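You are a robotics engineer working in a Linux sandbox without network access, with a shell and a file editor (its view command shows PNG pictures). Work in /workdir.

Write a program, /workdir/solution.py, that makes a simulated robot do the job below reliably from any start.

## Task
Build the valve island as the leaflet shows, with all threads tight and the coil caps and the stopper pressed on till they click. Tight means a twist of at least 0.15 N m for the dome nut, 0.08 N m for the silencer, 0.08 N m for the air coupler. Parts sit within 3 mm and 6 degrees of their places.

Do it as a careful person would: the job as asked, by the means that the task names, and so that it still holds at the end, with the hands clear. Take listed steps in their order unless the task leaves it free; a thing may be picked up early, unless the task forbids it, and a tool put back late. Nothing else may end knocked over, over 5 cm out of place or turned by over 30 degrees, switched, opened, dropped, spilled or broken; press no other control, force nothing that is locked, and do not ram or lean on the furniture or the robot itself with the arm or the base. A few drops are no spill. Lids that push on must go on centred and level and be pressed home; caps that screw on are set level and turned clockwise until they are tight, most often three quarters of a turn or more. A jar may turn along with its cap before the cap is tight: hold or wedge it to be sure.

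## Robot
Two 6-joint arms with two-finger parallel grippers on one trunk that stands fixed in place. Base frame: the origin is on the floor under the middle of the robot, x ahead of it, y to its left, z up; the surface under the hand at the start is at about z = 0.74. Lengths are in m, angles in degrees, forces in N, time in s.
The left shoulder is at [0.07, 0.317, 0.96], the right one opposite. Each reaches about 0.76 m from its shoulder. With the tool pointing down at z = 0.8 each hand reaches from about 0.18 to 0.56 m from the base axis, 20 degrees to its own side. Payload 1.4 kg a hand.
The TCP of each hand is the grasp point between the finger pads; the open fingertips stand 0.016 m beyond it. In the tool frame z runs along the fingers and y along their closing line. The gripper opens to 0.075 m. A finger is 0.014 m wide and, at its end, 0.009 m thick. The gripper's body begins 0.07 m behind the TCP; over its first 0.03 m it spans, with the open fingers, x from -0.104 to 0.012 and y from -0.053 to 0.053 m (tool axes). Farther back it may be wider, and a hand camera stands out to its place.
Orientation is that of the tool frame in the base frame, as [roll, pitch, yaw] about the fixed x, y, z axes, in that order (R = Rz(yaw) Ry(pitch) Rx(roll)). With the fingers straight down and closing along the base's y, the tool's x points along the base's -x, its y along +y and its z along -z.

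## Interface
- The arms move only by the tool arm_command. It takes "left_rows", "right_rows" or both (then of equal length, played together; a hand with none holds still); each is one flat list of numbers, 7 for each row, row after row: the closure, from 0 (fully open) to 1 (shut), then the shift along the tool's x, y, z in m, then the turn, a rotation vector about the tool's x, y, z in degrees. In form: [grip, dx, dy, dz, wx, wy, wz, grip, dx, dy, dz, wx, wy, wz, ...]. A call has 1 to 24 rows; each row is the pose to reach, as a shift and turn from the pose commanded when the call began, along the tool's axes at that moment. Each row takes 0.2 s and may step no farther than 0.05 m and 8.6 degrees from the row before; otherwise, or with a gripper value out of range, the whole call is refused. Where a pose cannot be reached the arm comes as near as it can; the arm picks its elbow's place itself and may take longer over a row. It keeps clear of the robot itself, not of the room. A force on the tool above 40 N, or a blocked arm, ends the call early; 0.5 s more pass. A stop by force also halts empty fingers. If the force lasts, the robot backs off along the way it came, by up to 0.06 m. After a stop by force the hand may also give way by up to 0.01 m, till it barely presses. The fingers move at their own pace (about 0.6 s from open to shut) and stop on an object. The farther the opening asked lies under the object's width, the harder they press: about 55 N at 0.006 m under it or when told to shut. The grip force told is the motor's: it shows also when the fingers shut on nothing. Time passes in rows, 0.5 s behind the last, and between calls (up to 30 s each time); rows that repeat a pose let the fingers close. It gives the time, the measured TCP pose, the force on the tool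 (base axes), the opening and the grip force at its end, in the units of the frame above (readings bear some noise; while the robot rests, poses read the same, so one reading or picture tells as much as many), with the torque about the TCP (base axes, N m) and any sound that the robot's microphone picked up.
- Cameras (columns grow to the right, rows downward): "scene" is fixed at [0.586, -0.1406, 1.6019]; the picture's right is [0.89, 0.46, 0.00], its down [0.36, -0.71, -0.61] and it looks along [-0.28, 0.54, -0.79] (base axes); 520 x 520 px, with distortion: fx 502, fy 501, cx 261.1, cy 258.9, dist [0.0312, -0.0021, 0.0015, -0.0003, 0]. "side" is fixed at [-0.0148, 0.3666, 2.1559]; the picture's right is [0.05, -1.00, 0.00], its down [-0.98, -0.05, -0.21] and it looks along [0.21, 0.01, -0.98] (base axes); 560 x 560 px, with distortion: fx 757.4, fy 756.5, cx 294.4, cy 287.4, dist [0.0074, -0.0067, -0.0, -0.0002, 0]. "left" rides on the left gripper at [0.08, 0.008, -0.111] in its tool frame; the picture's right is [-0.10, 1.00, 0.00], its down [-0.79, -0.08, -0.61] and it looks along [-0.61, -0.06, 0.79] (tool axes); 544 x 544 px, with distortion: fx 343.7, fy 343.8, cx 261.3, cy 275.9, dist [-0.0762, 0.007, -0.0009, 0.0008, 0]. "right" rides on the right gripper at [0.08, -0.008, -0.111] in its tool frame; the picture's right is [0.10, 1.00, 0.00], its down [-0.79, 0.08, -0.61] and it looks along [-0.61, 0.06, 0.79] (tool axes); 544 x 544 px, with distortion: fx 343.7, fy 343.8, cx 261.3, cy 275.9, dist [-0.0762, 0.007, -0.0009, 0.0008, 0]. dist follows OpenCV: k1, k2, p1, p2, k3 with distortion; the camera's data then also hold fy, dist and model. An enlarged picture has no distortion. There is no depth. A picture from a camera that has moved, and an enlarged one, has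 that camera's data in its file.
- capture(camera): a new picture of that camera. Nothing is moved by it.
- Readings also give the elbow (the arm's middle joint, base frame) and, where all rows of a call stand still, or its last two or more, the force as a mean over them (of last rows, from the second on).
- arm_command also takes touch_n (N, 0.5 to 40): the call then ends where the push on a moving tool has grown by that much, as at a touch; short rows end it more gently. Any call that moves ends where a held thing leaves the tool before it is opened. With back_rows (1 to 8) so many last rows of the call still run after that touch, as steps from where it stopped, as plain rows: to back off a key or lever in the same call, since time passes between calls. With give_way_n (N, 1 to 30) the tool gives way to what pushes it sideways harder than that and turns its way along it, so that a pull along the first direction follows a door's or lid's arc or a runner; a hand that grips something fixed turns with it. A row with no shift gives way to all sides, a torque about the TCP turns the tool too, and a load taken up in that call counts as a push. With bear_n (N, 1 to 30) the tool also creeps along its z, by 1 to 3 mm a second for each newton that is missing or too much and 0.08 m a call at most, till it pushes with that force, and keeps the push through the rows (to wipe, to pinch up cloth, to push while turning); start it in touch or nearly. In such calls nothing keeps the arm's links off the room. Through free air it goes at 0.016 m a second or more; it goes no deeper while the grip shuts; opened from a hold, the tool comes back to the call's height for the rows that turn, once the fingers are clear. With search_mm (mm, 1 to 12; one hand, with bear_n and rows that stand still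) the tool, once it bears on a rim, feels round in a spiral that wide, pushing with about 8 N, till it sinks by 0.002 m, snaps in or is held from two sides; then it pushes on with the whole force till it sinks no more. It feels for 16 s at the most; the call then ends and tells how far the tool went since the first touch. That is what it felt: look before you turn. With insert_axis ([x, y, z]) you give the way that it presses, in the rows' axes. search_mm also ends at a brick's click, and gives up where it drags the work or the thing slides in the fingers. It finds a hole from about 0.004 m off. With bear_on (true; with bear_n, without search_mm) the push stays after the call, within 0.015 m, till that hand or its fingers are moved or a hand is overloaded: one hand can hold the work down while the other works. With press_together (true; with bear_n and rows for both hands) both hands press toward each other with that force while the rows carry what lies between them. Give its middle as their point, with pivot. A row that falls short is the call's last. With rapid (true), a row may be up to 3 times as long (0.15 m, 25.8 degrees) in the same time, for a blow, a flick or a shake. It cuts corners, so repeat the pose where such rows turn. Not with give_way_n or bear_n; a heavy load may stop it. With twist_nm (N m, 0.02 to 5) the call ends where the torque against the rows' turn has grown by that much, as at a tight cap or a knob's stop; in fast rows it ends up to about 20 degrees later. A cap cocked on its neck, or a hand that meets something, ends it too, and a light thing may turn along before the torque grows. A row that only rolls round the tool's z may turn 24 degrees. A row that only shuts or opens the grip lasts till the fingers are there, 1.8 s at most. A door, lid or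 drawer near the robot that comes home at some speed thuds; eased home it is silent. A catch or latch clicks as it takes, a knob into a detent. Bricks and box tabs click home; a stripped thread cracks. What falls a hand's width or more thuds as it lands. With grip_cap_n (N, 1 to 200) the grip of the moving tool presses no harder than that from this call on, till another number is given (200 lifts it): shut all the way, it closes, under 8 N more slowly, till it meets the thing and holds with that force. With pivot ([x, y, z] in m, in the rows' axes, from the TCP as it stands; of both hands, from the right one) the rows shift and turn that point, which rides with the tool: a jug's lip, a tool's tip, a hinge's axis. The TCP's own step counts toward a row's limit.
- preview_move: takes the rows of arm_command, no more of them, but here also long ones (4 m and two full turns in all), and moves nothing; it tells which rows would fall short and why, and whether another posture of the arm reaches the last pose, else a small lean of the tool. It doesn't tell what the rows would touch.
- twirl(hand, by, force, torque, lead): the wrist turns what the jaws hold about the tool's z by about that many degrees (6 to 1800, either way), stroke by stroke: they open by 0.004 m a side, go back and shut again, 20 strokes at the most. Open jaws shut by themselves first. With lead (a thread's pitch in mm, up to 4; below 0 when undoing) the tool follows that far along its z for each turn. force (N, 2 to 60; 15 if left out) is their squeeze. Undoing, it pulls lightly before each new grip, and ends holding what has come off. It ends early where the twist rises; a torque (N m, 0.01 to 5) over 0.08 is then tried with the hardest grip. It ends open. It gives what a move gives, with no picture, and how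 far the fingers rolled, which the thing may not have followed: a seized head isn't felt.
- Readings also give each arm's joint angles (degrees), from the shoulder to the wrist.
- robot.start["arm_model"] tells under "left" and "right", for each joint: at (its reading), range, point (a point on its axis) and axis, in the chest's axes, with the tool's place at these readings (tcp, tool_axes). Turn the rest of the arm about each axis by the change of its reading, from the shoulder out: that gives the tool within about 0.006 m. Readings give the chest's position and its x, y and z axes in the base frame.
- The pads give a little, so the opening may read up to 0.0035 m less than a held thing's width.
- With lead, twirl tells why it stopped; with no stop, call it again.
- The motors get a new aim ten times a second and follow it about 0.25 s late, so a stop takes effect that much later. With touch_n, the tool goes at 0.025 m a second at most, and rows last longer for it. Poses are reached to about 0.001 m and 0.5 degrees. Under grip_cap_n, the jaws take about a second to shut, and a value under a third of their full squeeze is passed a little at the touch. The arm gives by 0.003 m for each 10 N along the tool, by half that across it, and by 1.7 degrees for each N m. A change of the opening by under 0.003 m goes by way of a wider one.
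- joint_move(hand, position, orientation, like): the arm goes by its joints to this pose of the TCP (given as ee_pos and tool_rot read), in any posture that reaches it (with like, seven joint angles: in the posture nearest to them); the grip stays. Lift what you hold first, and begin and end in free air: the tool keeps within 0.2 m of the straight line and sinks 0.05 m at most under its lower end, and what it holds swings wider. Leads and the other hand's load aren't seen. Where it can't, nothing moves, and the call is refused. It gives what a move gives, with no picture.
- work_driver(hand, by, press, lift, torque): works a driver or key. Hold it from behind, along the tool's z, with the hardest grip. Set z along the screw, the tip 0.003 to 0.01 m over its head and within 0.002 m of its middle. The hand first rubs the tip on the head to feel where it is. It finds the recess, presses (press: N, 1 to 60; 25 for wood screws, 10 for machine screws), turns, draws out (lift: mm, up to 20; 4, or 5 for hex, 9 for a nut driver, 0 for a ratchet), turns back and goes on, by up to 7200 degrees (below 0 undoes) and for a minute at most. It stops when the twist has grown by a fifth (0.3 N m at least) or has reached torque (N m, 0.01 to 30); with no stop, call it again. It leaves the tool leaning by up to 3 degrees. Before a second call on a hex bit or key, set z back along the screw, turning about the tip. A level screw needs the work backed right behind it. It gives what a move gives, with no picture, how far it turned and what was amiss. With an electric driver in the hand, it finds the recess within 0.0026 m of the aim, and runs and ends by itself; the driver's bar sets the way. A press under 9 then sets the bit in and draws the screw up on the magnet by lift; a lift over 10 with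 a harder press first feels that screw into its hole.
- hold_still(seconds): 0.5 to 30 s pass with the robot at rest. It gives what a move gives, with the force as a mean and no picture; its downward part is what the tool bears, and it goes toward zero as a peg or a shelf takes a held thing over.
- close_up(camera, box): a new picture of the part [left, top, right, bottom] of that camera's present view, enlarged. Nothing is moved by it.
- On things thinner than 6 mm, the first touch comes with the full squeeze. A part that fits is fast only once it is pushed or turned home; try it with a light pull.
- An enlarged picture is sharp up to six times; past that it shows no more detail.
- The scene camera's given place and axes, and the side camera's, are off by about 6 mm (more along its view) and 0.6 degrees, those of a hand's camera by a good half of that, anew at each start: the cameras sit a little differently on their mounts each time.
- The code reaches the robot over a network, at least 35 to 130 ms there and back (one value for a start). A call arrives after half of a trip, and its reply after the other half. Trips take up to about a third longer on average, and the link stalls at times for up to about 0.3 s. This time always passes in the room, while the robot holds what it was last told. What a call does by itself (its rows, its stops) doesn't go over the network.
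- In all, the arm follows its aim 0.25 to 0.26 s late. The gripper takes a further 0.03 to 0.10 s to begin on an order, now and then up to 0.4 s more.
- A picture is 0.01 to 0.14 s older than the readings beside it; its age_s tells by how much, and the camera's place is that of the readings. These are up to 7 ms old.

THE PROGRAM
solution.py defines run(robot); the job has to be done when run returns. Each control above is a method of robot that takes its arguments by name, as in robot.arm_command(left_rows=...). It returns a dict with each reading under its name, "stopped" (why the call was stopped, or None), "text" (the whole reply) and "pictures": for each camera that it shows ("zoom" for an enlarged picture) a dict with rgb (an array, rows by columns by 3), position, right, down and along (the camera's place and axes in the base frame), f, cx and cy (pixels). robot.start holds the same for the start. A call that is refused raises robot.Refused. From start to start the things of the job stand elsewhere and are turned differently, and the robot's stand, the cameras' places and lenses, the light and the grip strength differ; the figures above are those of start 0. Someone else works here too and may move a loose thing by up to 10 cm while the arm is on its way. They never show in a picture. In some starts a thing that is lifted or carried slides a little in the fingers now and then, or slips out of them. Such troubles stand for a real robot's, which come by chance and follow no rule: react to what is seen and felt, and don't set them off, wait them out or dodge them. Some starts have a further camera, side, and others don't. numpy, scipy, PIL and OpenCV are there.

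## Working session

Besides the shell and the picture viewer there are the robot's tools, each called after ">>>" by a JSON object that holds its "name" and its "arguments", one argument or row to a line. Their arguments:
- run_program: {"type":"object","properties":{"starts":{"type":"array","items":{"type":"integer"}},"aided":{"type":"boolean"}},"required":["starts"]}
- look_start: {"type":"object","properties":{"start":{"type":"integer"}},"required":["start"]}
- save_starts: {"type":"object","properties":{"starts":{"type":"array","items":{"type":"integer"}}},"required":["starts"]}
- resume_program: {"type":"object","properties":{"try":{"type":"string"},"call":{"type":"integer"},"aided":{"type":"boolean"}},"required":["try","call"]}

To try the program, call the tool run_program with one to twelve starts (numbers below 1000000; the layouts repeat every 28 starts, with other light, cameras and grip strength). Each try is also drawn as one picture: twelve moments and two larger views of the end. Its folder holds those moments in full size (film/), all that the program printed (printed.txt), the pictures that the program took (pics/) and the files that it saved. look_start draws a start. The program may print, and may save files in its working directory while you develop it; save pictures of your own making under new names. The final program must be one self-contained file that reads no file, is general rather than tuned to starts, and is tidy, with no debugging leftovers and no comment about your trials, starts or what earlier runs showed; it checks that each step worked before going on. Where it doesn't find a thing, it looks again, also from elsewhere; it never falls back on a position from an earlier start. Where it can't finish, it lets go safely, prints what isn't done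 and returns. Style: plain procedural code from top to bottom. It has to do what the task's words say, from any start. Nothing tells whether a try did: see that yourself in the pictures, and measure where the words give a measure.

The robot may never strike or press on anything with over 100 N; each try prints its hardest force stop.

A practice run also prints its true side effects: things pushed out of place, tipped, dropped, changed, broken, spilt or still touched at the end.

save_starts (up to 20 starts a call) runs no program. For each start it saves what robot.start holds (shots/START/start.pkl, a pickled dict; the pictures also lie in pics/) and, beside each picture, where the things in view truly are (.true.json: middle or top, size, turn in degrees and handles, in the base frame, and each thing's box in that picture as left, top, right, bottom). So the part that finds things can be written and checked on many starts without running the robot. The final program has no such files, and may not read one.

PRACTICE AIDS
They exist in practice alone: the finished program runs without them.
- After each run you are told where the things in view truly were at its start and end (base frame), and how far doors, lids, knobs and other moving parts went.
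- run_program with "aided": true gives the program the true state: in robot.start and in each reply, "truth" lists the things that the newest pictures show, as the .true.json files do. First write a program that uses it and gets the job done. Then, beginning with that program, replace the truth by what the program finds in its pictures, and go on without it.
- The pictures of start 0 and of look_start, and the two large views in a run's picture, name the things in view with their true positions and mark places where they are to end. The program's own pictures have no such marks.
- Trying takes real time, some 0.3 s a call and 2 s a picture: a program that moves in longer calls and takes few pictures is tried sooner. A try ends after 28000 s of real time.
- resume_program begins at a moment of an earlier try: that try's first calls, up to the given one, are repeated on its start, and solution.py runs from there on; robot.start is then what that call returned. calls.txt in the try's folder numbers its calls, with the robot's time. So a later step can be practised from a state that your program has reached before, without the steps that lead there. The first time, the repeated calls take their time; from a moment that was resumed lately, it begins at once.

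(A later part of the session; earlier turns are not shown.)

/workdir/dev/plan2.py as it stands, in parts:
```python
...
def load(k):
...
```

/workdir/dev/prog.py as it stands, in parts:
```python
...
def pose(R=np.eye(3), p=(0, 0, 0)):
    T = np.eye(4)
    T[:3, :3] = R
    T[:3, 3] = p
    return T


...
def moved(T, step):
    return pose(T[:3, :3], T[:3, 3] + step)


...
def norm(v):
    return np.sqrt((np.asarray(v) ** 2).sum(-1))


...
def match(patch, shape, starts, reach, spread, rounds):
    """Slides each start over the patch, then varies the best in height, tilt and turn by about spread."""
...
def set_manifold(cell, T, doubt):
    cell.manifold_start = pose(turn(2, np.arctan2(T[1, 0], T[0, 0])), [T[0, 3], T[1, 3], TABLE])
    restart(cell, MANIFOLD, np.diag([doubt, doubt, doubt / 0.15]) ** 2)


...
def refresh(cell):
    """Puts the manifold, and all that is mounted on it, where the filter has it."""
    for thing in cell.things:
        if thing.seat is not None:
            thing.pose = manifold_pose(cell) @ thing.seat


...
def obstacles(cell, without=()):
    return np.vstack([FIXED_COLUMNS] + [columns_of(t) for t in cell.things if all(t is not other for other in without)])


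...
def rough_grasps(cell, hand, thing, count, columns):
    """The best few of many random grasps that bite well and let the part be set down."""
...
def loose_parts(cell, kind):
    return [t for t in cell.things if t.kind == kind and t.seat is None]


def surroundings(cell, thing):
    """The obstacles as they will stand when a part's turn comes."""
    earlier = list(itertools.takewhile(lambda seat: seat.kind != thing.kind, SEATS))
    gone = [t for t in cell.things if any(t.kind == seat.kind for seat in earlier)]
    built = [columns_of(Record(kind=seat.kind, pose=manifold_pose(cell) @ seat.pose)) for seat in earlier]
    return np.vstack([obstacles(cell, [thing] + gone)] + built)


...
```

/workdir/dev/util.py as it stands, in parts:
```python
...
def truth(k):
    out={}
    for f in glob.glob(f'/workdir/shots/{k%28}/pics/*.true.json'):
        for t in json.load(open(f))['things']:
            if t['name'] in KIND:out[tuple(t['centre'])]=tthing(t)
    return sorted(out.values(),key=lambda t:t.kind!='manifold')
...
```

```bash
cd /workdir; for s in 0 2; do echo == $s; sed -n '/OPENED/,$p' runs/031_start$s/log.txt | cut -c1-230 | head -60; done
```

```text
== 0
[37 62/85/39] OPENED
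[37 62/99/50] WORK push nut [150. 330.   0.] up [-0.  0.  1.]
[37 62/166/87] plan push left cost 20.1 [ 23. -39.   0.] bar x-68 pick 3.1
[38 96/183/92]   drive left 17  err [2.28 5.01 4.62] dq [ 0.27 -0.44 -0.73  0.16  0.12 -0.02] F [1.1 0.8 0.6] Mz 0.01 w 40.1 z 64.0 
[39 96/185/92]   measure 10 bar OK q 0.77 sup 91 strain 1.9 moved [3.21 2.54 4.21] [ 0.06 -0.22  0.34]
[40 99/186/92]   drive left 6  err [-0.18 -0.29  0.23] dq [-0.04  0.31 -0.52  0.67  0.07  0.05] F [-0.1 -0.5  0.6] Mz -0.01 w 40.1 z 38.6 
[41 99/187/92]   measure 11 bar OK q 0.74 sup 100 strain 0.5 moved [ 0.34 -0.08  1.64] [ 0.5  -0.63 -0.04]
[42 100/188/92]   drive left 5  err [-0.1   0.92  0.88] dq [ 0.08 -0.09 -0.12  0.14  0.08 -0.04] F [0.4 0.1 0.8] Mz 0.03 w 40.1 z 27.2 
[43 102/188/92]   shut bar from 40.1 to 15.8 (16.0) site in tool [-1.24 -0.08 15.48]
[44 103/190/92]   drive left 4  err [ 0.46  1.43 -7.66] dq [ 0.02  0.64  0.54 -1.68  0.21  0.03] F [-1.2 -0.1 -1.7] Mz 0.00 w 15.8 z 54.5 
[45 103/191/93]   measure 12 bar OK q 0.83 sup 94 strain 0.8 moved [ 0.82 -0.24 -0.1 ] [-0.01  0.46 -0.23]
[45 103/235/124] SWEEP cost 10.1 [ 15. -26.   0.] tilt 19 slope 6
[46 136/253/124]   HEARD  thud
[46 136/253/124]   drive left 11  err [24.94 29.97  5.77] dq [-0.14 -1.26 -1.7  -3.52 -6.98  4.55] F [4.9 5.5 1.5] Mz 0.61 w 15.9 z 68.9 
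[48 141/257/124] MISHAP RuntimeError('a pose was out of reach') in ['sweep', 'drive']
[48 141/257/124] RECOVER
[49 142/258/124]   drive left 4  err [  1.76 -35.   -23.07] dq [-1.39  4.5   3.28  0.09 -0.42  0.04] F [ 1.   2.5 -5.2] Mz 0.06 w 15.8 z 67.1 
[49 142/259/125] release cost 1.0 [281. 204.] lean 0 up 1.0
[51 148/264/125]   STOP arm_command stopped in row 7 (left hand): the held thing left the tool; the commanded pose is now the measured one
[51 148/264/125] MISHAP RuntimeError('stopped in row 7 (left hand): the held thing left the tool; the commanded pose is now the measured one') in ['free_hands', 'put_aside', 'arrive', 'travel', 'drive']
[51 148/264/125] RECOVER
[53 154/268/125]   drive left 15  err [-11.36   1.6   13.34] dq [ 2.6 -1.  -2.1  0.9 -0.5 -1.5] F [-1.3  1.7  1.8] Mz 0.03 w 9.8 z 277.7 
[62 154/283/134] STOCK 2 None gone ['gasket [156. 494.  -0.] up [-0.  0.  1.]', 'stopper [152. 560.  -0.] up [-0.  0.  1.]', 'coil [222.  -8.  -0.] up [0. 0. 1.]', 'coil [194. 159.  -0.] up [0. 0. 1.]'] new ['stopper [131. 563.   
[62 154/298/147] WORK push nut [150. 330.   0.] up [-0.  0.  1.]
[62 154/348/186] plan push left cost 19.2 [  0. 120.   0.] bar x-68 pick 2.5
[63 189/361/186]   drive left 11  err [ 5.42 -6.25  1.18] dq [-1.86 -0.13 -0.11 -0.02 -1.05  1.56] F [ 0.8  1.5 -0.5] Mz 0.00 w 75.1 z 176.1 
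[65 189/364/187]   measure 13 nut FAIL q 0.00 sup 0 strain 0.0 moved [0. 0. 0.] [0. 0. 0.]
[65 189/365/187] STOCK 3 left gone [] new [] missing {'gasket': 1}
[66 197/374/190]   drive left 13  err [-4.76  4.84 -2.94] dq [ 0.81  0.33  0.7  -0.28  0.43 -0.66] F [ 0.3 -0.9  0.8] Mz 0.03 w 39.8 z 74.4 T
[67 197/376/191]   measure 14 bar OK q 0.75 sup 106 strain 1.2 moved [ 1.3   0.59 -3.08] [-0.99 -1.1  -0.12]
[67 197/376/191] PUSHED True ['nut [374. 219.  -0.] up [0. 0. 1.]', 'nut [150. 330.   0.] up [-0.  0.  1.]']
[67 197/393/203] WORK push nut [150. 330.   0.] up [-0.  0.  1.]
[67 197/443/247] plan push left cost 24.0 [  0. 120.   0.] bar x-45 pick 30.0
[68 231/459/248]   drive left 10  err [-2.78 -0.94 -0.68] dq [-0.25 -0.18  0.61 -0.1   0.13  0.25] F [ 0.4 -0.4 -1. ] Mz 0.00 w 75.0 z 166.4 
[70 231/461/248]   measure 15 nut FAIL q 0.00 sup 0 strain 0.0 moved [0. 0. 0.] [0. 0. 0.]
[70 231/465/251] STOCK 4 left gone ['coil [223.  -8.  -0.] up [0. 0. 1.]'] new ['coil [221.  -6.   0.] up [-0.  0.  1.]'] missing {'gasket': 1}
[71 244/476/257]   drive left 14  err [ 6.12  1.06 16.06] dq [ 0.25 -2.45 -2.42  4.24  0.01 -0.15] F [ 3.1  2.  16.9] Mz 0.16 w 21.6 z 86.5 
[71 244/476/257] MISHAP RuntimeError('the left hand does not come to rest in free air') in ['take_bar', 'take', 'hover_over', 'arrive', 'travel']
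[71 244/476/257] RECOVER
[72 246/477/257]   drive left 4  err [ 6.99 -1.04  7.82] dq [-0.3  -0.11 -2.15  1.66 -0.02  0.41] F [-1.6  1.5 -0.8] Mz 0.03 w 21.7 z 128.4 T
[73 249/479/257]   drive left 12  err [ 3.11 -3.03 -1.85] dq [-0.6 -0.2  0.6  0.2  0.1  0.7] F [ 0.   0.7 -1. ] Mz 0.01 w 21.7 z 262.8 
[82 249/495/266] STOCK 5 None gone ['coil [194. 159.  -0.] up [0. 0. 1.]'] new ['coil [194. 159.  -0.] up [0. 0. 1.]', 'bar [225. 310.  24.] up [-0. -0.  1.]'] missing {'gasket': 1, 'nut': 1}
[82 249/513/284] end rss 444
== 2
[56 103/124/40] OPENED
[56 103/138/47] WORK push gasket [165. 337.  -0.] up [-0.  0.  1.]
[56 103/200/91] plan push left cost 23.8 [-16. 119.   0.] bar x-68 pick 4.0
[57 138/211/92]   drive left 16  err [-5.45  5.69 -2.25] dq [ 0.02 -1.23  2.04 -1.59  2.06 -0.64] F [ 0.8 -0.1  1.8] Mz 0.01 w 74.8 z 116.8 
[59 138/214/92]   measure 19 gasket OK q 0.85 sup 44 strain 0.6 moved [ 2.57 -1.98  0.27] [-0.   -0.1  -0.17]
[60 150/228/98]   drive left 22  err [ 1.94  3.83 -1.37] dq [ 0.53  0.29 -0.08 -0.36  0.41 -0.29] F [ 0.  -0.9  1. ] Mz 0.02 w 31.4 z 50.7 T
[61 150/230/98]   measure 20 bar OK q 0.62 sup 75 strain 0.5 moved [ 2.47 -1.59  0.67] [ 0.09 -0.13  0.04]
[62 153/232/98]   drive left 6  err [-1.57  0.68 -2.05] dq [-0.13  0.17  0.32 -0.33  0.38  0.02] F [ 1.4 -0.9  0.5] Mz 0.03 w 31.4 z 27.0 T
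[63 153/233/98]   measure 21 bar OK q 0.61 sup 90 strain 0.5 moved [-0.55  0.03 -0.62] [-0.1   0.04 -0.16]
[64 155/235/98]   drive left 4  err [-1.12 -0.98  1.12] dq [-0.24 -0.51  0.52 -0.32  0.08 -0.01] F [ 0.4 -0.8  0.8] Mz 0.04 w 31.4 z 18.2 T
[65 156/235/98]   shut bar from 31.4 to 15.1 (16.0) site in tool [-0.69 -1.27 14.14]
[66 158/237/98]   drive left 4  err [-14.54   3.09 -11.48] dq [ 0.09  1.34  1.32  0.28  0.13 -0.06] F [-0.3 -0.4 -2.7] Mz 0.00 w 15.1 z 41.7 
[67 158/238/99]   measure 22 bar OK q 0.84 sup 102 strain 1.5 moved [-1.06  0.43 -2.07] [-0.07  0.71  0.37]
[67 158/264/124] SWEEP cost 15.1 [-16. 119.   0.] tilt 34 slope 33
[68 189/279/124]   drive left 20  err [ 4.58 -2.61  2.14] dq [-0.15  0.   -0.41 -0.46 -0.62  0.32] F [ 0.9 -0.8 -1.3] Mz 0.00 w 15.0 z 146.4 
[70 197/286/125]   drive left 38  err [  1.9  -12.64  -7.91] dq [-0.67  0.08  1.37 -0.53 -2.21  2.38] F [-0.8 -0.7 -2.5] Mz 0.07 w 15.1 z 136.8 
[70 197/287/125] release cost 0.6 [314.  95.] lean 0 up 1.0
[72 206/293/126]   drive left 30  err [ 9.74 13.38 -9.56] dq [ 1.41  1.03  1.26 -1.81  2.16 -1.28] F [ 0.3 -0.4 -0.9] Mz 0.04 w 15.1 z 29.8 
[73 206/294/126]   measure 23 bar OK q 0.57 sup 68 strain 0.5 moved [-0.11 -0.12 -0.15] [ 0.01 -0.13 -0.06]
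[74 208/296/126]   drive left 6  err [2.59 3.93 5.05] dq [ 0.07 -0.53 -0.11  0.99  1.36 -0.22] F [0.1 0.8 3.8] Mz 0.03 w 15.1 z 22.7 
[76 211/297/126]   drive left 4  err [-5.29  7.26 -6.34] dq [ 0.03  1.03  0.32  0.91  0.05 -0.04] F [-0.7 -0.3 -1.1] Mz 0.03 w 32.3 z 41.3 
[78 217/301/126]   drive left 24  err [-3.79  0.01  7.08] dq [ 0.9 -1.1 -0.6  0.2 -0.4 -1.3] F [-0.5  1.5 -0.4] Mz -0.04 w 32.3 z 275.3 
[87 217/324/136] STOCK 2 None gone [] new ['gasket [168. 352.  -0.] up [-0. -0.  1.]'] missing {}
[87 217/325/137] PUSHED True ['gasket [506. 645.  -0.] up [-0. -0.  1.]', 'gasket [268. 537.   7.] up [-0.  0.  1.]', 'gasket [168. 352.  -0.] up [-0. -0.  1.]']
[87 217/335/145] WORK push gasket [168. 352.  -0.] up [-0. -0.  1.]
[87 217/392/194] plan push left cost 17.9 [  0. 120.   0.] bar x-68 pick 0.7
[88 253/403/194]   drive left 16  err [ 0.42 -1.15  3.23] dq [-0.16 -0.05 -0.63  0.92 -0.26 -0.05] F [-0.4  0.7 -0.1] Mz -0.01 w 74.7 z 161.5 
[90 253/406/195]   measure 24 gasket OK q 0.82 sup 81 strain 0.3 moved [-0.42 -1.97  0.07] [ 0.02 -0.01 -0.51]
[91 264/418/201]   drive left 19  err [3.28 2.45 3.68] dq [ 0.22 -0.12 -0.27  0.62  1.02  0.02] F [-1.3  0.6  0.6] Mz -0.01 w 39.9 z 56.7 
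[92 264/419/201]   measure 25 bar OK q 0.70 sup 110 strain 0.2 moved [ 1.71 -0.71 -0.03] [ 0.01  0.01 -0.22]
[93 266/420/201]   drive left 7  err [ 0.96 -1.56  2.38] dq [-0.04 -0.18 -0.37  0.25  0.07  0.01] F [0.9 0.1 0.7] Mz 0.00 w 39.9 z 32.5 
[94 266/422/201]   measure 26 bar OK q 0.67 sup 93 strain 1.7 moved [-0.02  0.77  0.05] [-0.03  0.03  0.01]
[95 268/422/201]   drive left 5  err [ 0.14 -0.23  2.95] dq [-0.09 -0.33 -0.05  0.35  0.23  0.11] F [-0.2 -2.2  4.2] Mz 0.09 w 39.8 z 21.1 
[96 269/423/201]   shut bar from 39.8 to 15.4 (16.0) site in tool [-2.62 -0.21 17.17]
[97 270/424/201]   drive left 4  err [ 0.99 -5.22 -4.66] dq [-0.01  0.19  0.01 -1.53 -0.77 -0.06] F [ 0.6  0.8 -2.3] Mz 0.00 w 15.4 z 51.6 
[98 270/425/202]   measure 27 bar OK q 0.82 sup 90 strain 0.5 moved [ 0.17 -0.42 -0.42] [-0.01  0.26 -0.38]
[98 270/460/235] SWEEP cost 11.4 [  0. 120.   0.] tilt 10 slope 31
[99 302/477/235] MISHAP RuntimeError('a pose was out of reach') in ['sweep', 'travel', 'drive']
[99 302/477/235] RECOVER
[99 302/477/235] release cost 1.4 [313.  65.] lean 0 up 1.0
[100 303/479/236] MISHAP RuntimeError('a pose was out of reach') in ['free_hands', 'put_aside', 'arrive', 'travel', 'drive']
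[100 303/479/236] RECOVER
[100 303/479/236] release cost 1.1 [328.  64.] lean 0 up 1.0
[101 305/481/237] MISHAP RuntimeError('a pose was out of reach') in ['free_hands', 'put_aside', 'arrive', 'travel', 'drive']
[101 305/481/237] RECOVER
[101 305/481/237] release cost 1.1 [328.  64.] lean 0 up 1.0
[102 307/483/238] MISHAP RuntimeError('a pose was out of reach') in ['free_hands', 'put_aside', 'arrive', 'travel', 'drive']
[102 307/483/238] RECOVER
[102 307/483/238] release cost 1.1 [328.  64.] lean 0 up 1.0
[103 308/484/238] MISHAP RuntimeError('a pose was out of reach') in ['free_hands', 'put_aside', 'arrive', 'travel', 'drive']
[103 308/484/238] RECOVER
[103 308/485/239] release cost 1.1 [328.  64.] lean 0 up 1.0
[104 310/486/239] MISHAP RuntimeError('a pose was out of reach') in ['free_hands', 'put_aside', 'arrive', 'travel', 'drive']
[104 310/486/239] RECOVER
[104 310/487/240] release cost 1.1 [328.  64.] lean 0 up 1.0
[105 312/488/240] MISHAP RuntimeError('a pose was out of reach') in ['free_hands', 'put_aside', 'arrive', 'travel', 'drive']
[105 312/488/240] RECOVER
[105 312/489/240] release cost 1.0 [330. 109.] lean 0 up 1.0
[106 313/490/241] MISHAP RuntimeError('a pose was out of reach') in ['free_hands', 'put_aside', 'arrive', 'travel', 'drive']
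[106 313/490/241] RECOVER
```

```bash
cd /workdir; for s in 14 26; do echo == $s; sed -n '/OPENED/,$p' runs/031_start$s/log.txt | grep -v "drive" | cut -c1-200 | head -70; done
```

```text
== 14
[55 98/119/37] OPENED
[55 98/130/43] WORK push nut [729.   7.  -0.] up [-0.  0.  1.]
[55 98/147/51] plan push left cost 31.3 [ -8. -59.   0.] bar x-68 pick 0.6
[58 133/161/53]   measure 19 bar OK q 0.76 sup 186 strain 5.4 moved [-0.05  2.68 -4.  ] [-0.2   0.37  0.06]
[60 135/163/53]   measure 20 bar OK q 0.61 sup 171 strain 2.4 moved [-0.38 -1.43 -0.23] [ 0.    0.08 -0.1 ]
[65 142/166/53]   shut bar from 25.0 to 15.5 (16.0) site in tool [ 5.49 -1.8  14.92]
[67 144/169/53]   measure 21 bar OK q 0.67 sup 50 strain 2.8 moved [ 0.29 -0.48  2.46] [ 0.04 -0.73 -0.33]
[67 144/174/55] SWEEP cost 24.6 [ -4. -30.   0.] tilt 39 slope 9
[70 157/182/56] release cost 0.8 [621. 170.] lean 0 up 1.0
[72 160/185/56]   measure 22 bar OK q 0.73 sup 56 strain 0.3 moved [-0.42  0.12  0.15] [ 0.03 -0.12  0.1 ]
[84 170/201/60] STOCK 2 None gone [] new ['nut [711.  -5.  -0.] up [0. 0. 1.]'] missing {}
[84 170/201/61] PUSHED True ['nut [ 571. -176.   -0.] up [0. 0. 1.]', 'nut [711.  -5.  -0.] up [0. 0. 1.]']
[84 170/210/69] WORK push nut [711.  -5.  -0.] up [0. 0. 1.]
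[84 170/231/80] plan push left cost 35.4 [ -0. -45.   0.] bar x-68 pick 0.1
[87 204/247/82]   measure 23 bar OK q 0.75 sup 186 strain 5.4 moved [-0.16  1.   -3.66] [-0.18  0.28 -0.04]
[89 206/249/82]   measure 24 bar OK q 0.61 sup 170 strain 2.3 moved [-0.75 -0.75  0.38] [-0.01 -0.17 -0.02]
[91 209/251/82]   shut bar from 40.3 to 15.4 (16.0) site in tool [ 4.62  0.   15.79]
[93 211/253/83]   measure 25 bar OK q 0.74 sup 56 strain 2.8 moved [ 0.3  -0.29  2.02] [ 0.11 -0.44 -0.12]
[93 211/256/85] SWEEP cost 22.3 [ -0. -30.   0.] tilt 37 slope 12
[96 224/263/85] release cost 0.8 [608. 187.] lean 0 up 1.0
[98 227/266/86]   measure 26 bar OK q 0.77 sup 55 strain 0.1 moved [-0.32  0.1  -0.03] [0.04 0.07 0.07]
[110 237/282/91] STOCK 3 None gone [] new ['nut [717. -26.  -0.] up [-0.  0.  1.]'] missing {}
[110 237/282/91] PUSHED True ['nut [ 571. -176.   -0.] up [0. 0. 1.]', 'nut [717. -26.  -0.] up [-0.  0.  1.]']
[110 237/291/99] WORK push nut [717. -26.  -0.] up [-0.  0.  1.]
[110 237/301/108] plan push left cost 33.6 [ -0. -45.   0.] bar x-68 pick 0.0
[113 267/313/109]   measure 27 bar OK q 0.75 sup 187 strain 5.9 moved [ 0.09  0.76 -3.5 ] [-0.16  0.18 -0.01]
[115 270/315/110]   measure 28 bar OK q 0.60 sup 170 strain 4.1 moved [-0.66 -0.91  1.19] [ 0.01 -0.13 -0.08]
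[117 272/317/110]   shut bar from 40.3 to 15.1 (16.0) site in tool [ 4.37 -0.09 15.55]
[119 274/319/110]   measure 29 bar OK q 0.79 sup 59 strain 0.6 moved [-0.15 -0.24  0.91] [ 0.06 -0.33 -0.12]
[119 274/323/112] SWEEP cost 26.0 [ -0. -30.   0.] tilt 40 slope 8
[122 286/330/112] release cost 1.0 [671. 210.] lean 0 up 1.0
[125 293/335/113]   measure 30 bar OK q 0.80 sup 59 strain 0.1 moved [-0.3   0.09 -0.08] [0.07 0.1  0.07]
[138 304/351/117] STOCK 4 None gone [] new ['nut [723. -49.  -0.] up [0. 0. 1.]'] missing {}
[138 304/351/117] PUSHED True ['nut [ 571. -176.   -0.] up [0. 0. 1.]', 'nut [723. -49.  -0.] up [0. 0. 1.]']
[138 304/358/124] WORK push nut [723. -49.  -0.] up [0. 0. 1.]
[138 304/369/133] plan push right cost 29.7 [  -0. -120.    0.] bar x-68 pick 30.0
[141 343/432/174]   measure 31 bar OK q 0.81 sup 188 strain 2.0 moved [-0.38  0.38 -2.4 ] [ 0.05  0.07 -0.23]
[143 346/435/174]   measure 32 bar OK q 0.78 sup 204 strain 2.9 moved [-0.42 -1.42  0.01] [-0.05 -0.09 -0.14]
[145 349/436/174]   shut bar from 27.9 to 15.1 (16.0) site in tool [ 2.06  0.68 18.32]
[147 350/439/175]   measure 33 bar OK q 0.83 sup 144 strain 1.1 moved [ 0.59 -0.23  0.59] [-0.29 -0.35  0.08]
[147 350/442/177] release cost 6.8 [510. 123.] lean 2 up 1.0
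[149 357/447/177]   measure 34 bar OK q 0.79 sup 138 strain 0.1 moved [0.11 0.   0.11] [ 0.02 -0.18  0.01]
[152 363/450/177] PUSHED True ['nut [ 571. -176.   -0.] up [0. 0. 1.]', 'nut [723. -49.  -0.] up [0. 0. 1.]']
[154 386/474/193] end rss 449
== 26
[57 101/127/39] OPENED
[57 101/148/49] WORK push stopper [727.  -8.  -0.] up [ 0. -0.  1.]
[57 101/160/57] plan push right cost 32.8 [-15.  26.   0.] bar x-68 pick 30.0
[60 140/194/72]   measure 19 bar OK q 0.80 sup 164 strain 0.9 moved [-2.48  1.48 -0.64] [-0.02  0.28 -0.16]
[62 142/196/72]   measure 20 bar OK q 0.76 sup 189 strain 0.8 moved [-0.59 -0.36  0.02] [-0.02  0.15  0.09]
[64 145/198/72]   shut bar from 40.0 to 15.4 (16.0) site in tool [ 2.14 -0.68 16.86]
[66 147/201/72]   measure 21 bar OK q 0.85 sup 153 strain 2.3 moved [ 1.35  0.09 -0.21] [-0.1   0.34  0.15]
[66 147/201/73] release cost 1.3 [308. -25.] lean 0 up 1.0
[68 153/206/73]   measure 22 bar OK q 0.83 sup 147 strain 0.2 moved [ 0.15 -0.01  0.08] [-0.02  0.03  0.04]
[71 157/209/73] PUSHED True ['stopper [727.  -8.  -0.] up [ 0. -0.  1.]']
[71 157/231/86] WORK push stopper [727.  -8.  -0.] up [ 0. -0.  1.]
[71 157/242/96] plan push right cost 27.0 [-45.  78.   0.] bar x-68 pick 0.4
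[76 196/259/98]   measure 23 bar OK q 0.59 sup 153 strain 0.2 moved [-0.8   2.08 -0.61] [ 0.09  0.07 -0.09]
[78 199/262/99]   measure 24 bar OK q 0.56 sup 154 strain 2.3 moved [-1.36  0.81  0.2 ] [0.07 0.04 0.13]
[80 202/263/99]   shut bar from 40.2 to 15.3 (16.0) site in tool [ 3.3   2.11 15.88]
[82 204/266/99]   measure 25 bar FAIL q 0.23 sup 13 strain -1.0 moved [0. 0. 0.] [0. 0. 0.]
[82 204/267/100]   measure 26 bar OK q 0.73 sup 16 strain 0.5 moved [-0.18  0.13 -1.5 ] [0.05 1.96 0.13]
[82 204/269/102] SWEEP cost 15.7 [-34. -83.   0.] tilt 34 slope 17
[86 221/281/103] release cost 3.1 [ 326. -174.] lean 0 up 1.0
[88 226/288/104]   measure 27 bar OK q 0.57 sup 14 strain 0.3 moved [ 1.24 -0.01  3.52] [ 0.04 -2.31 -0.01]
[102 242/307/108] STOCK 2 None gone [] new ['stopper [691. -86.   8.] up [-0.  1. -0.]'] missing {}
[102 242/307/109] PUSHED True ['stopper [691. -86.   8.] up [-0.  1. -0.]']
[102 242/325/119] end rss 438
```

```bash
cd /workdir; grep -n -i "reach" runs/031_start2/texts.txt | cut -c1-420 | head -5;  grep -n -i "reach" runs/031_start0/texts.txt | cut -c1-420 | head; grep -A22 "^99 " runs/031_start2/texts.txt | grep -i "left" | cut -c1-200; cat > dev/t2.py <<'E'
from top import *
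import glob
for s in (0,2,14,26):
    f=sorted(glob.glob('/workdir/runs/031_start%d/push*.pkl'%s),key=lambda n:int(n.split('push')[-1][:-4]))[0]
    c=pickle.load(open(f,'rb'));T=truth(s)
    print(s,(c.things[0].pose-T[0].pose)[:2,3]/MM,[a.calibrated for a in c.arms.values()])
    print('   ',[(t.kind,np.round(min(((t.pose-u.pose)[:2,3]/MM for u in T if u.kind==t.kind),key=norm))) for t in c.things[2:] if any(u.kind==t.kind for u in T)][:14])
E
OMP_NUM_THREADS=1 python dev/t2.py | sed 's/array//g'
```

```text
1011:left hand out of reach, approached as far as the arm can: row 4 (row 4: joint 4 at its end (1 is at the shoulder); short by 0.014 m and 1.0 degrees)
1033:left hand out of reach, approached as far as the arm can: row 1 (row 1: joint 4 at its end (1 is at the shoulder); short by 0.012 m and 0.0 degrees)
1055:left hand out of reach, approached as far as the arm can: row 2 (row 2: joint 4 at its end (1 is at the shoulder); short by 0.017 m and 0.0 degrees)
1077:left hand out of reach, approached as far as the arm can: row 1 (row 1: joint 4 at its end (1 is at the shoulder); short by 0.013 m and 0.0 degrees)
1099:left hand out of reach, approached as far as the arm can: row 1 (row 1: joint 4 at its end (1 is at the shoulder); short by 0.023 m and 0.0 degrees)
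431:left hand out of reach, approached as far as the arm can: row 2 (row 2: the arm would meet the robot's body; short by 0.004 m and 0.0 degrees)
99 arm_command {'left_rows': 22} 
left_ee_pos: [0.3054, 0.0411, 0.9118]
left_tool_rot: [179.3, -19.5, 89.7]
left_ft_force: [-0.2, 0.4, -2.0]
left_moment: [-0.11, -0.04, 0.01]
left_gripper_width: 0.0154
left_gripper_force: 59.0
left_joint angles: [55.8, 43.0, 0.0, 67.1, 85.8, 101.4, -33.0]
left_elbow: [0.1722, 0.1365, 1.1542]
left hand out of reach, approached as far as the arm can: row 4 (row 4: joint 4 at its end (1 is at the shoulder); short by 0.014 m and 1.0 degrees)
left joints allow a turn about the tool's z of: [80.0, -10.0]
100 arm_command {'left_rows': 18} 
0 [-17.24   6.52] [True, False]
    [('valve', ([-20.,   9.])), ('gasket', ([-24.,   5.])), ('gasket', ([-17.,   9.])), ('gasket', ([-19.,   4.])), ('valve', ([-24.,   8.])), ('valve', ([-23.,   4.])), ('coil', ([-8.,  7.])), ('cap', ([-14.,  10.])), ('silencer', ([-176.,    1.])), ('silencer', ([-22.,  10.])), ('cap', ([-10.,   7.])), ('cap', ([-10.,   8.])), ('coil', ([-7.,  6.])), ('coil', ([-11.,   6.]))]
2 [ 1.36 -1.25] [True, True]
    [('valve', ([2., 1.])), ('valve', ([ 1., -3.])), ('valve', ([ 2., -1.])), ('gasket', ([ 2., -1.])), ('gasket', ([ 1., -2.])), ('gasket', ([ 1., -3.])), ('cap', ([ 2., -3.])), ('coil', ([ 2., -1.])), ('cap', ([ 3., -0.])), ('coil', ([ 2., -2.])), ('cap', ([ 1., -3.])), ('coil', ([ 2., -2.])), ('bar', ([ 3., -0.])), ('nut', ([4., 0.]))]
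14 [1.21 7.76] [True, True]
    [('valve', ([-2.,  7.])), ('valve', ([-1.,  8.])), ('gasket', ([1., 6.])), ('gasket', ([-2.,  6.])), ('gasket', ([-0.,  6.])), ('valve', ([-2.,  5.])), ('coil', ([4., 7.])), ('coil', ([4., 8.])), ('cap', ([3., 7.])), ('cap', ([4., 6.])), ('cap', ([2., 6.])), ('coil', ([2., 7.])), ('bar', ([0., 8.])), ('nut', ([2., 9.]))]
26 [-1.32 -6.34] [True, True]
    [('valve', ([ -0., -11.])), ('valve', ([  2., -12.])), ('valve', ([-2., -8.])), ('gasket', ([  0., -10.])), ('gasket', ([  1., -10.])), ('gasket', ([  3., -11.])), ('coil', ([-3., -3.])), ('coil', ([-0., -5.])), ('coil', ([-4., -2.])), ('cap', ([-6., -9.])), ('cap', ([-5., -3.])), ('cap', ([-6., -4.])), ('bar', ([-5., -6.])), ('nut', ([-2.,  2.]))]
```

View /workdir/runs/031_start2/film.png

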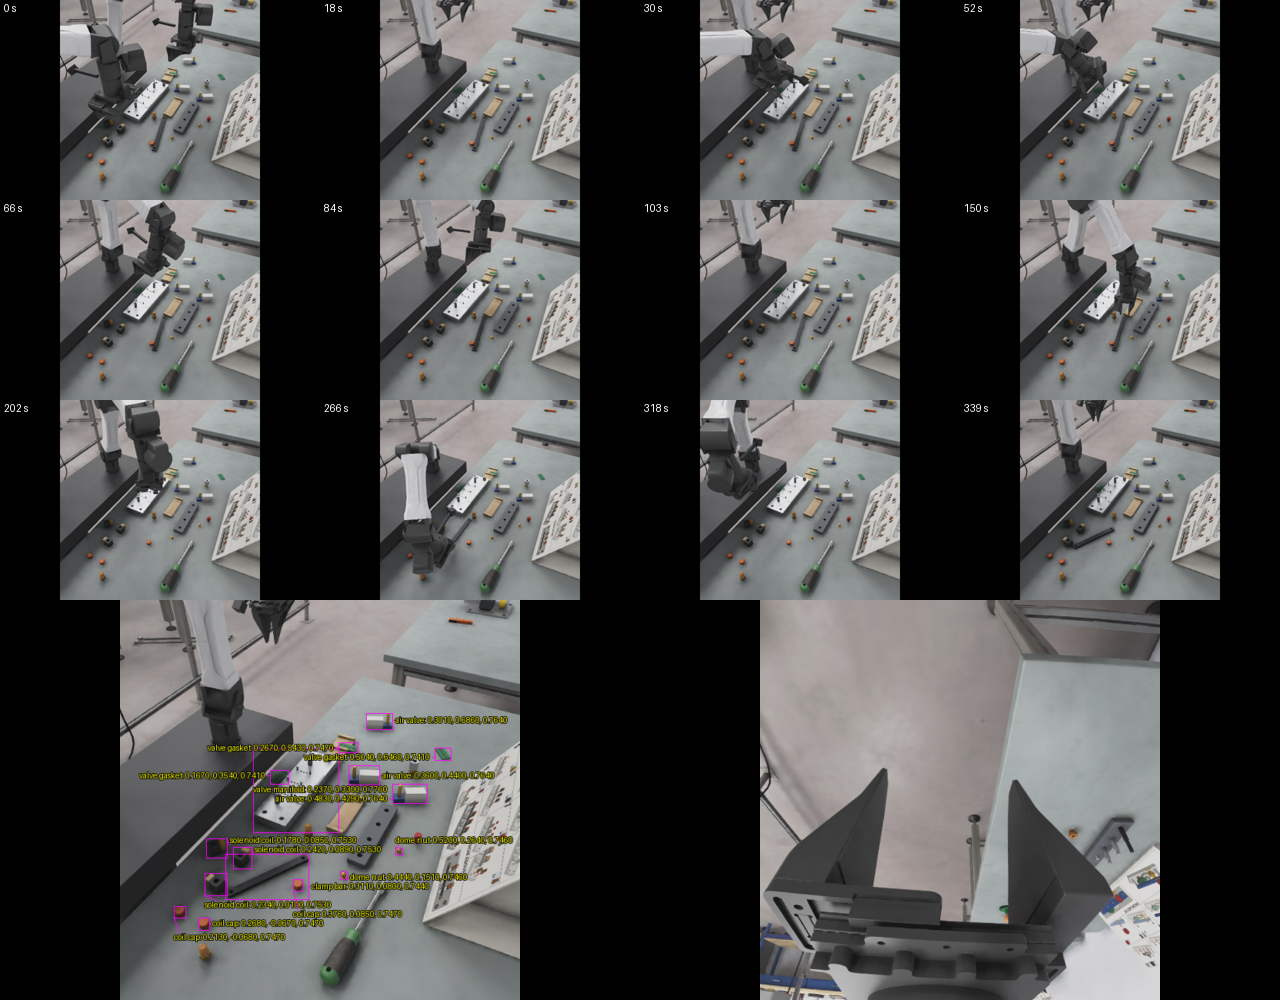

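```bash
cd /workdir; sed -n 85,170p src/a_geometry.py; awk '/^9[89] |^1[01][0-9] /{p=1} p' runs/031_start2/texts.txt | grep -E "^[0-9]+ |left_joint|left_ee|left_tool|reach" | cut -c1-170 | paste -sd' ' | sed 's/ \([0-9]\+\) \(arm_\|close\|capt\)/\n\1 \2/g; s/left_//g; s/left hand out of reach, approached as far as the arm can//g; s/(1 is at the shoulder)//g' | head -20; python - <<'E'
import pickle
s=pickle.load(open('/workdir/shots/2/start.pkl','rb'));m=s['arm_model']['left']
print([ (j['range']) for j in m['joints']] if isinstance(m,dict) and 'joints' in m else m)
E
```

```text
def spread_about(T, centre, doubt):
    """The covariance, in a pose's own frame, of shifts along the base axes and turns about them through centre."""
    own = inverse(T) @ pose(p=centre)
    A = slope(lambda x: unshift(own @ shift(x) @ inverse(own)), np.zeros(6)) * doubt
    return A @ A.T


# ---------------------------------------------------------------- the arms

SIDE = {"left": 1, "right": -1}
LOWEST = np.array([-125, -80, 21, -88, -88, -118]) * DEG
HIGHEST = np.array([125, 115, 170, 88, 88, 118]) * DEG
STIFFNESS = np.array([80.0, 80, 80, 10, 10, 10])
FINGERS_DOWN = np.diag([-1.0, 1, -1])
UPPER_ARM = 0.264
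FOREARM = np.array([0.245, 0, 0.06])
WRIST = 0.0741
WRIST_TO_TCP = np.array([-0.044, 0, -0.1662])
FULL_OPENING = 0.075
STRETCHED = 45 * DEG


def shoulder(hand):
    return np.array([0.06, 0.3 * SIDE[hand], 0.96])


def linkage(hand, q):
    """The TCP's pose, and each joint's axis and a point on it."""
    heading = turn(2, q[0])
    upper = heading @ turn(1, q[1])
    fore = upper @ turn(1, q[2] - np.pi / 2)
    pitch = fore @ turn(1, q[3] - np.pi / 2)
    roll = pitch @ turn(0, q[4]) @ turn(2, q[5])
    p0 = shoulder(hand)
    p1 = p0 + heading[:, 0] * 0.02
    p2 = p1 + upper[:, 2] * UPPER_ARM
    p3 = p2 + fore @ FOREARM
    p4 = p3 - pitch[:, 2] * WRIST
    axes = np.array([UP, heading[:, 1], heading[:, 1], heading[:, 1], pitch[:, 0], roll[:, 2]])
    return pose(roll @ FINGERS_DOWN, p4 + roll @ WRIST_TO_TCP), axes, np.array([p0, p1, p2, p3, p4, p4])


def forward(hand, q):
    return linkage(hand, q)[0]


def jacobian(hand, q):
    T, axes, points = linkage(hand, q)
    return np.vstack([np.cross(axes, T[:3, 3] - points).T, axes.T])


def backward(hand, T):
    """Joint angles for one TCP pose or for many; the elbow is straight where it is out of reach."""
    R = T[..., :3, :3] @ FINGERS_DOWN
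    wrist = T[..., :3, 3] - R @ WRIST_TO_TCP - shoulder(hand)
    heading = np.arctan2(wrist[..., 1], wrist[..., 0])
    c, s = np.cos(heading)[..., None], np.sin(heading)[..., None]
    ahead, across = c * R[..., 0, :] + s * R[..., 1, :], c * R[..., 1, :] - s * R[..., 0, :]
    pitch = np.arctan2(ahead[..., 2], R[..., 2, 2])
    out = np.hypot(wrist[..., 0], wrist[..., 1]) - 0.02 + WRIST * np.sin(pitch)
    up = wrist[..., 2] + WRIST * np.cos(pitch)
    fore = norm(FOREARM)
    bend = np.arccos(np.clip((out ** 2 + up ** 2 - UPPER_ARM ** 2 - fore ** 2) / (2 * UPPER_ARM * fore), -1, 1))
    lift = np.arctan2(out, up) - np.arctan2(fore * np.sin(bend), UPPER_ARM + fore * np.cos(bend))
    elbow = bend + np.arctan2(FOREARM[2], FOREARM[0])
    return np.stack([heading, lift, elbow, pitch + np.pi - lift - elbow,
                     -np.arcsin(np.clip(across[..., 2], -1, 1)), np.arctan2(across[..., 0], across[..., 1])], -1)


def bent(q, elbow):
    """Postures with the elbow at another angle, and the hand drawn in or out accordingly."""
    return q + (elbow - q[..., 2:3]) * np.array([0, -0.49, 1, -0.51, 0, 0])


def weight_torque(q):
    """Torque of the arm's own weight on each joint, for one posture or for many."""
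    lift, fore, pitch = q[..., 1], q[..., 1] + q[..., 2] - np.pi / 2, q[..., 1] + q[..., 2] + q[..., 3] - np.pi
    wrist = 0.147 * np.cos(pitch) - np.sin(pitch) * (1.02 + 0.55 * np.cos(q[..., 4]))
    elbow = wrist + 20.6 * (FOREARM[0] * np.cos(fore) + FOREARM[2] * np.sin(fore))
    return np.stack([0 * lift, elbow + 8.16 * np.sin(lift), elbow, wrist,
                     -0.55 * np.sin(q[..., 4]) * np.cos(pitch), 0 * lift], -1)


def joints_read(reply, hand):
    q, side = np.array(reply[hand + "_joint angles"]) * DEG, SIDE[hand]
    return np.array([-side * q[0], q[1], q[3], q[4], side * (q[5] - np.pi / 2), side * q[6]])
98 close_up {'camera': 'left', 'box': [0.0, 0.0, 544.0, 544.0]} 
99 arm_command {'rows': 22}  ee_pos: [0.3054, 0.0411, 0.9118] tool_rot: [179.3, -19.5, 89.7] joint angles: [55.8, 43.0, 0.0, 67.1, 85.8, 101.4, -33.0] : row 4 (row 4: joint 4 at its end ; short by 0.014 m and 1.0 degrees)
100 arm_command {'rows': 18}  ee_pos: [0.2883, 0.0529, 0.9371] tool_rot: [178.4, -18.1, 90.0] joint angles: [56.8, 35.7, 0.0, 72.7, 86.0, 101.2, -32.0] : row 1 (row 1: joint 4 at its end ; short by 0.012 m and 0.0 degrees)
101 arm_command {'rows': 18}  ee_pos: [0.2694, 0.0706, 0.9547] tool_rot: [178.4, -17.6, 90.5] joint angles: [57.6, 29.0, 0.0, 79.1, 86.1, 100.6, -31.0] : row 2 (row 2: joint 4 at its end ; short by 0.017 m and 0.0 degrees)
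102 arm_command {'rows': 17}  ee_pos: [0.252, 0.0839, 0.9659] tool_rot: [178.1, -17.2, 90.6] joint angles: [58.5, 23.8, 0.0, 84.0, 86.2, 100.4, -29.8] : row 1 (row 1: joint 4 at its end ; short by 0.013 m and 0.0 degrees)
103 arm_command {'rows': 17}  ee_pos: [0.2469, 0.0903, 0.9712] tool_rot: [178.2, -16.7, 91.0] joint angles: [58.5, 21.4, 0.0, 86.1, 86.1, 100.0, -29.5] : row 1 (row 1: joint 4 at its end ; short by 0.023 m and 0.0 degrees)
104 arm_command {'rows': 17}  ee_pos: [0.243, 0.0936, 0.9726] tool_rot: [178.1, -16.7, 91.0] joint angles: [58.8, 20.3, 0.0, 87.1, 86.1, 100.0, -29.3] : row 1 (row 1: joint 4 at its end ; short by 0.016 m and 0.0 degrees)
105 arm_command {'rows': 17}  ee_pos: [0.241, 0.0956, 0.9759] tool_rot: [177.7, -16.3, 91.0] joint angles: [59.0, 19.4, 0.0, 87.6, 86.1, 100.0, -29.2] : row 1 (row 1: joint 4 at its end ; short by 0.013 m and 1.0 degrees)
106 arm_command {'rows': 17}  ee_pos: [0.2409, 0.0955, 0.976] tool_rot: [177.9, -16.3, 91.1] joint angles: [59.0, 19.4, 0.0, 87.6, 86.1, 100.0, -29.2] : row 1 (row 1: joint 4 at its end ; short by 0.008 m and 0.0 degrees)
107 arm_command {'rows': 17}  ee_pos: [0.2411, 0.095, 0.9787] tool_rot: [177.4, -15.7, 91.2] joint angles: [59.0, 18.7, 0.0, 87.6, 86.1, 100.0, -29.2] : row 1 (row 1: joint 4 at its end ; short by 0.01 m and 0.0 degrees)
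108 arm_command {'rows': 17}  ee_pos: [0.241, 0.0951, 0.9788] tool_rot: [177.4, -15.6, 91.2] joint angles: [59.0, 18.7, 0.0, 87.6, 86.1, 100.0, -29.2] : row 1 (row 1: joint 4 at its end ; short by 0.006 m and 0.0 degrees)
109 arm_command {'rows': 17}  ee_pos: [0.2414, 0.0963, 0.9816] tool_rot: [177.1, -15.1, 91.1] joint angles: [59.0, 17.9, 0.0, 87.9, 86.1, 99.9, -29.2] : row 1 (row 1: joint 4 at its end ; short by 0.005 m and 0.0 degrees)
110 arm_command {'rows': 17}  ee_pos: [0.2989, 0.1354, 0.971] tool_rot: [176.2, -10.9, -155.8] joint angles: [24.9, 18.4, 0.0, 87.8, 83.8, 84.2, 48.2]
111 arm_command {'rows': 16}  ee_pos: [0.3421, 0.1585, 0.7798] tool_rot: [176.3, -14.5, -119.5] joint angles: [12.5, 34.5, 0.0, 113.0, 40.4, 77.4, 71.7]
112 close_up {'camera': 'left', 'box': [0.0, 0.0, 544.0, 544.0]} 
113 arm_command {'rows': 7}  ee_pos: [0.344, 0.1427, 0.7564] tool_rot: [178.0, -20.0, -119.2] joint angles: [12.5, 40.1, 0.0, 112.5, 35.4, 71.5, 71.7]
114 arm_command {'rows': 1}  ee_pos: [0.3494, 0.1404, 0.7588] tool_rot: [178.7, -20.8, -119.2] joint angles: [12.3, 40.7, 0.0, 111.5, 35.4, 70.5, 71.6]
115 arm_command {'rows': 4}  ee_pos: [0.3466, 0.1377, 0.7845] tool_rot: [177.7, -21.4, -119.0] joint angles: [12.6, 36.8, 0.0, 110.7, 41.1, 70.2, 71.6]
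116 arm_command {'rows': 19}  ee_pos: [0.0366, 0.5462, 1.0113] tool_rot: [179.9, 9.7, -84.4] joint angles: [-95.4, -4.4, 0.0, 101.1, 73.5, 90.0, 0.2]Traceback (most recent call last):
  File "<stdin>", line 2, in <module>
KeyError: 'arm_model'
```

```bash
cd /workdir; python - <<'E'
import glob,re,collections
out=collections.defaultdict(list)
for f in glob.glob('/workdir/runs/*/texts.txt'):
    L=open(f).read().split('\n');last={}
    for l in L:
        m=re.match(r'(left|right)_joint angles: \[(.*)\]',l)
        if m:last[m[1]]=[float(x) for x in m[2].split(',')]
        m=re.match(r'(left|right) hand out of reach.*?row \d+: (.*?)(\(1 is|;)',l)
        if m:out[m[2]].append((f.split('/')[-2],m[1][0],last[m[1]]))
for k,v in out.items():
    print(k,len(v))
    seen=set()
    for r in sorted(v)[::-1]:
        if r[0] not in seen and len(seen)<9:seen.add(r[0]);print('   ',r)
E
```

```text
the arm would meet the robot's body 8
    ('031_start0', 'l', [-83.9, 19.6, 0.0, 128.4, 35.4, 96.7, 31.1])
    ('030_start41', 'l', [8.1, 10.7, 0.0, 141.9, 41.6, 87.8, 8.0])
    ('030_start34', 'r', [29.9, 30.4, 0.0, 126.4, 45.7, 69.8, 36.4])
    ('021_start1', 'r', [93.6, -5.5, 0.0, 102.5, 72.5, 90.1, -90.9])
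    ('018_start7', 'l', [33.6, 31.8, 0.0, 123.0, 43.7, 100.1, 62.5])
    ('011_start2', 'l', [31.6, -14.2, 0.0, 135.4, 58.7, 108.3, -2.2])
the arm can't take that pose from this posture 6
    ('030_start47', 'r', [41.3, 52.2, 0.0, 63.5, 51.2, 108.4, 46.6])
    ('029_start31', 'r', [40.5, 77.3, 0.0, 17.2, 68.0, 68.2, -40.0])
the arm is stretched 4
    ('030_start47', 'l', [20.1, 84.6, 0.0, 16.1, 19.1, 100.9, 1.5])
    ('029_start31', 'r', [42.3, 84.6, 0.0, 17.7, 57.6, 77.1, -8.9])
joint 4 at its end  12
    ('031_start2', 'l', [59.0, 19.4, 0.0, 87.6, 86.1, 100.0, -29.2])
    ('030_start67', 'r', [18.7, 38.5, 0.0, 56.6, 78.7, 74.9, 9.6])
```

```bash
cd /workdir; sed -n 62,91p src/b_shapes.py; cat > dev/t2.py <<'E'
from top import *
def job(a):
    k,kind,p,built=a;cell=load(k);M=cell.things[0].pose
    t=min(loose_parts(cell,kind),key=lambda t:norm(t.pose[:2,3]-p));s='%d %s built %d %s\n'%(k,kind,built,np.round(t.pose[:3,3],3))
    for dy in (-.04,0,.04):
      for dx in (0,.01,.02,.03,.04,.05):
        set_manifold(cell,moved(M,np.array([dx,dy,0])),MM);refresh(cell)
        cols=surroundings(cell,t) if built else obstacles(cell,[t])
        s+=' %5.1f'%min([g.cost for g in rough_grasps(cell,'left',t,40000,cols)],default=99)
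      s+='\n'
    return s
from multiprocessing import Pool
for r in Pool(2).map(job,[(0,'nut',(.165,.327),0),(2,'gasket',(.164,.339),0),(0,'nut',(.165,.327),1)],1):print(r)
E
time OMP_NUM_THREADS=1 python dev/t2.py
```

```text
    return Record(solids=solids, sign=sign, symmetry=symmetry, lying=np.array(lying, float).reshape(-1, 3),
                  corners=corners, middle=middle, radius=norm(corners - middle).max(), parting=parting, rims=rims,
                  points=np.vstack([corners] + [rim for _, rim, _ in rims]),
                  ends=np.cumsum([0] + [len(s.corners) for s in solids] + [12] * len(rims)))


PLATE = 24
STATIONS = (-46, 0, 46)
STUDS = ((-80, -12), (80, -12))
VENTS = ((118, -22), (118, 22))
AIR_IN = (-118, -22)
FITTING = (-118, 22)
ROUND = 0
THREADED = ("nut", "silencer", "coupler")

MODELS = {
    "manifold": model(
        [block(-135, 135, -42, 42, 0, PLATE, "alu",
               [(x, y, 2.5, PLATE - 1) for x in STATIONS for y in (-20, -12, -4)]
               + [(x, y, 5, PLATE - 10) for x, y in (*VENTS, AIR_IN)]),
         block(-60, 60, 25, 41, PLATE, PLATE + 2, "alu")]
        + [cone(2.45, tip, low, high, "steel", (x, y)) for x in STATIONS for y in (-30, 6)
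           for tip, low, high in ((2.45, PLATE, 34.7), (1.25, 34.7, 36))]
        + [cone(*sizes, "steel", at) for at in STUDS for sizes in ((6, 6, PLATE, 56), (2.9, 2.9, 56, 69.8), (2.9, 2, 69.8, 72.2))]
        + [cone(7.7, 7.7, PLATE, 35.5, "brass", FITTING), cone(7.8, 7.8, 35.5, 37.5, "blue", FITTING, (4.25, 36))],
        sign=["blue"]),
    "gasket": model(
        [block(-12, 12, -24, 24, 0, 3, "green",
               [(0, y, 2.95, 0) for y in (-18, 18)] + [(0, y, 2.2, 0) for y in (-8, 0, 8)])],
        sign=["green"], symmetry=2),
0 nut built 0 [0.17 0.33 0.74]
  99.0  99.0  99.0  99.0  12.0   7.1
  99.0  99.0  99.0  99.0  12.6   9.0
   9.4  10.7   8.5   7.7  11.5   8.2

2 gasket built 0 [0.16 0.34 0.74]
  99.0  99.0  99.0  99.0  99.0  99.0
  99.0  99.0  99.0  99.0  99.0  99.0
  99.0  99.0   8.1   6.3   4.3   3.9

0 nut built 1 [0.17 0.33 0.74]
  99.0  99.0  99.0  99.0  99.0  11.8
  99.0  99.0  99.0  99.0  99.0  16.5
   9.4  13.0   8.5   7.7  12.0   8.4

real	2m47.428s
user	4m10.667s
sys	0m0.951s
```

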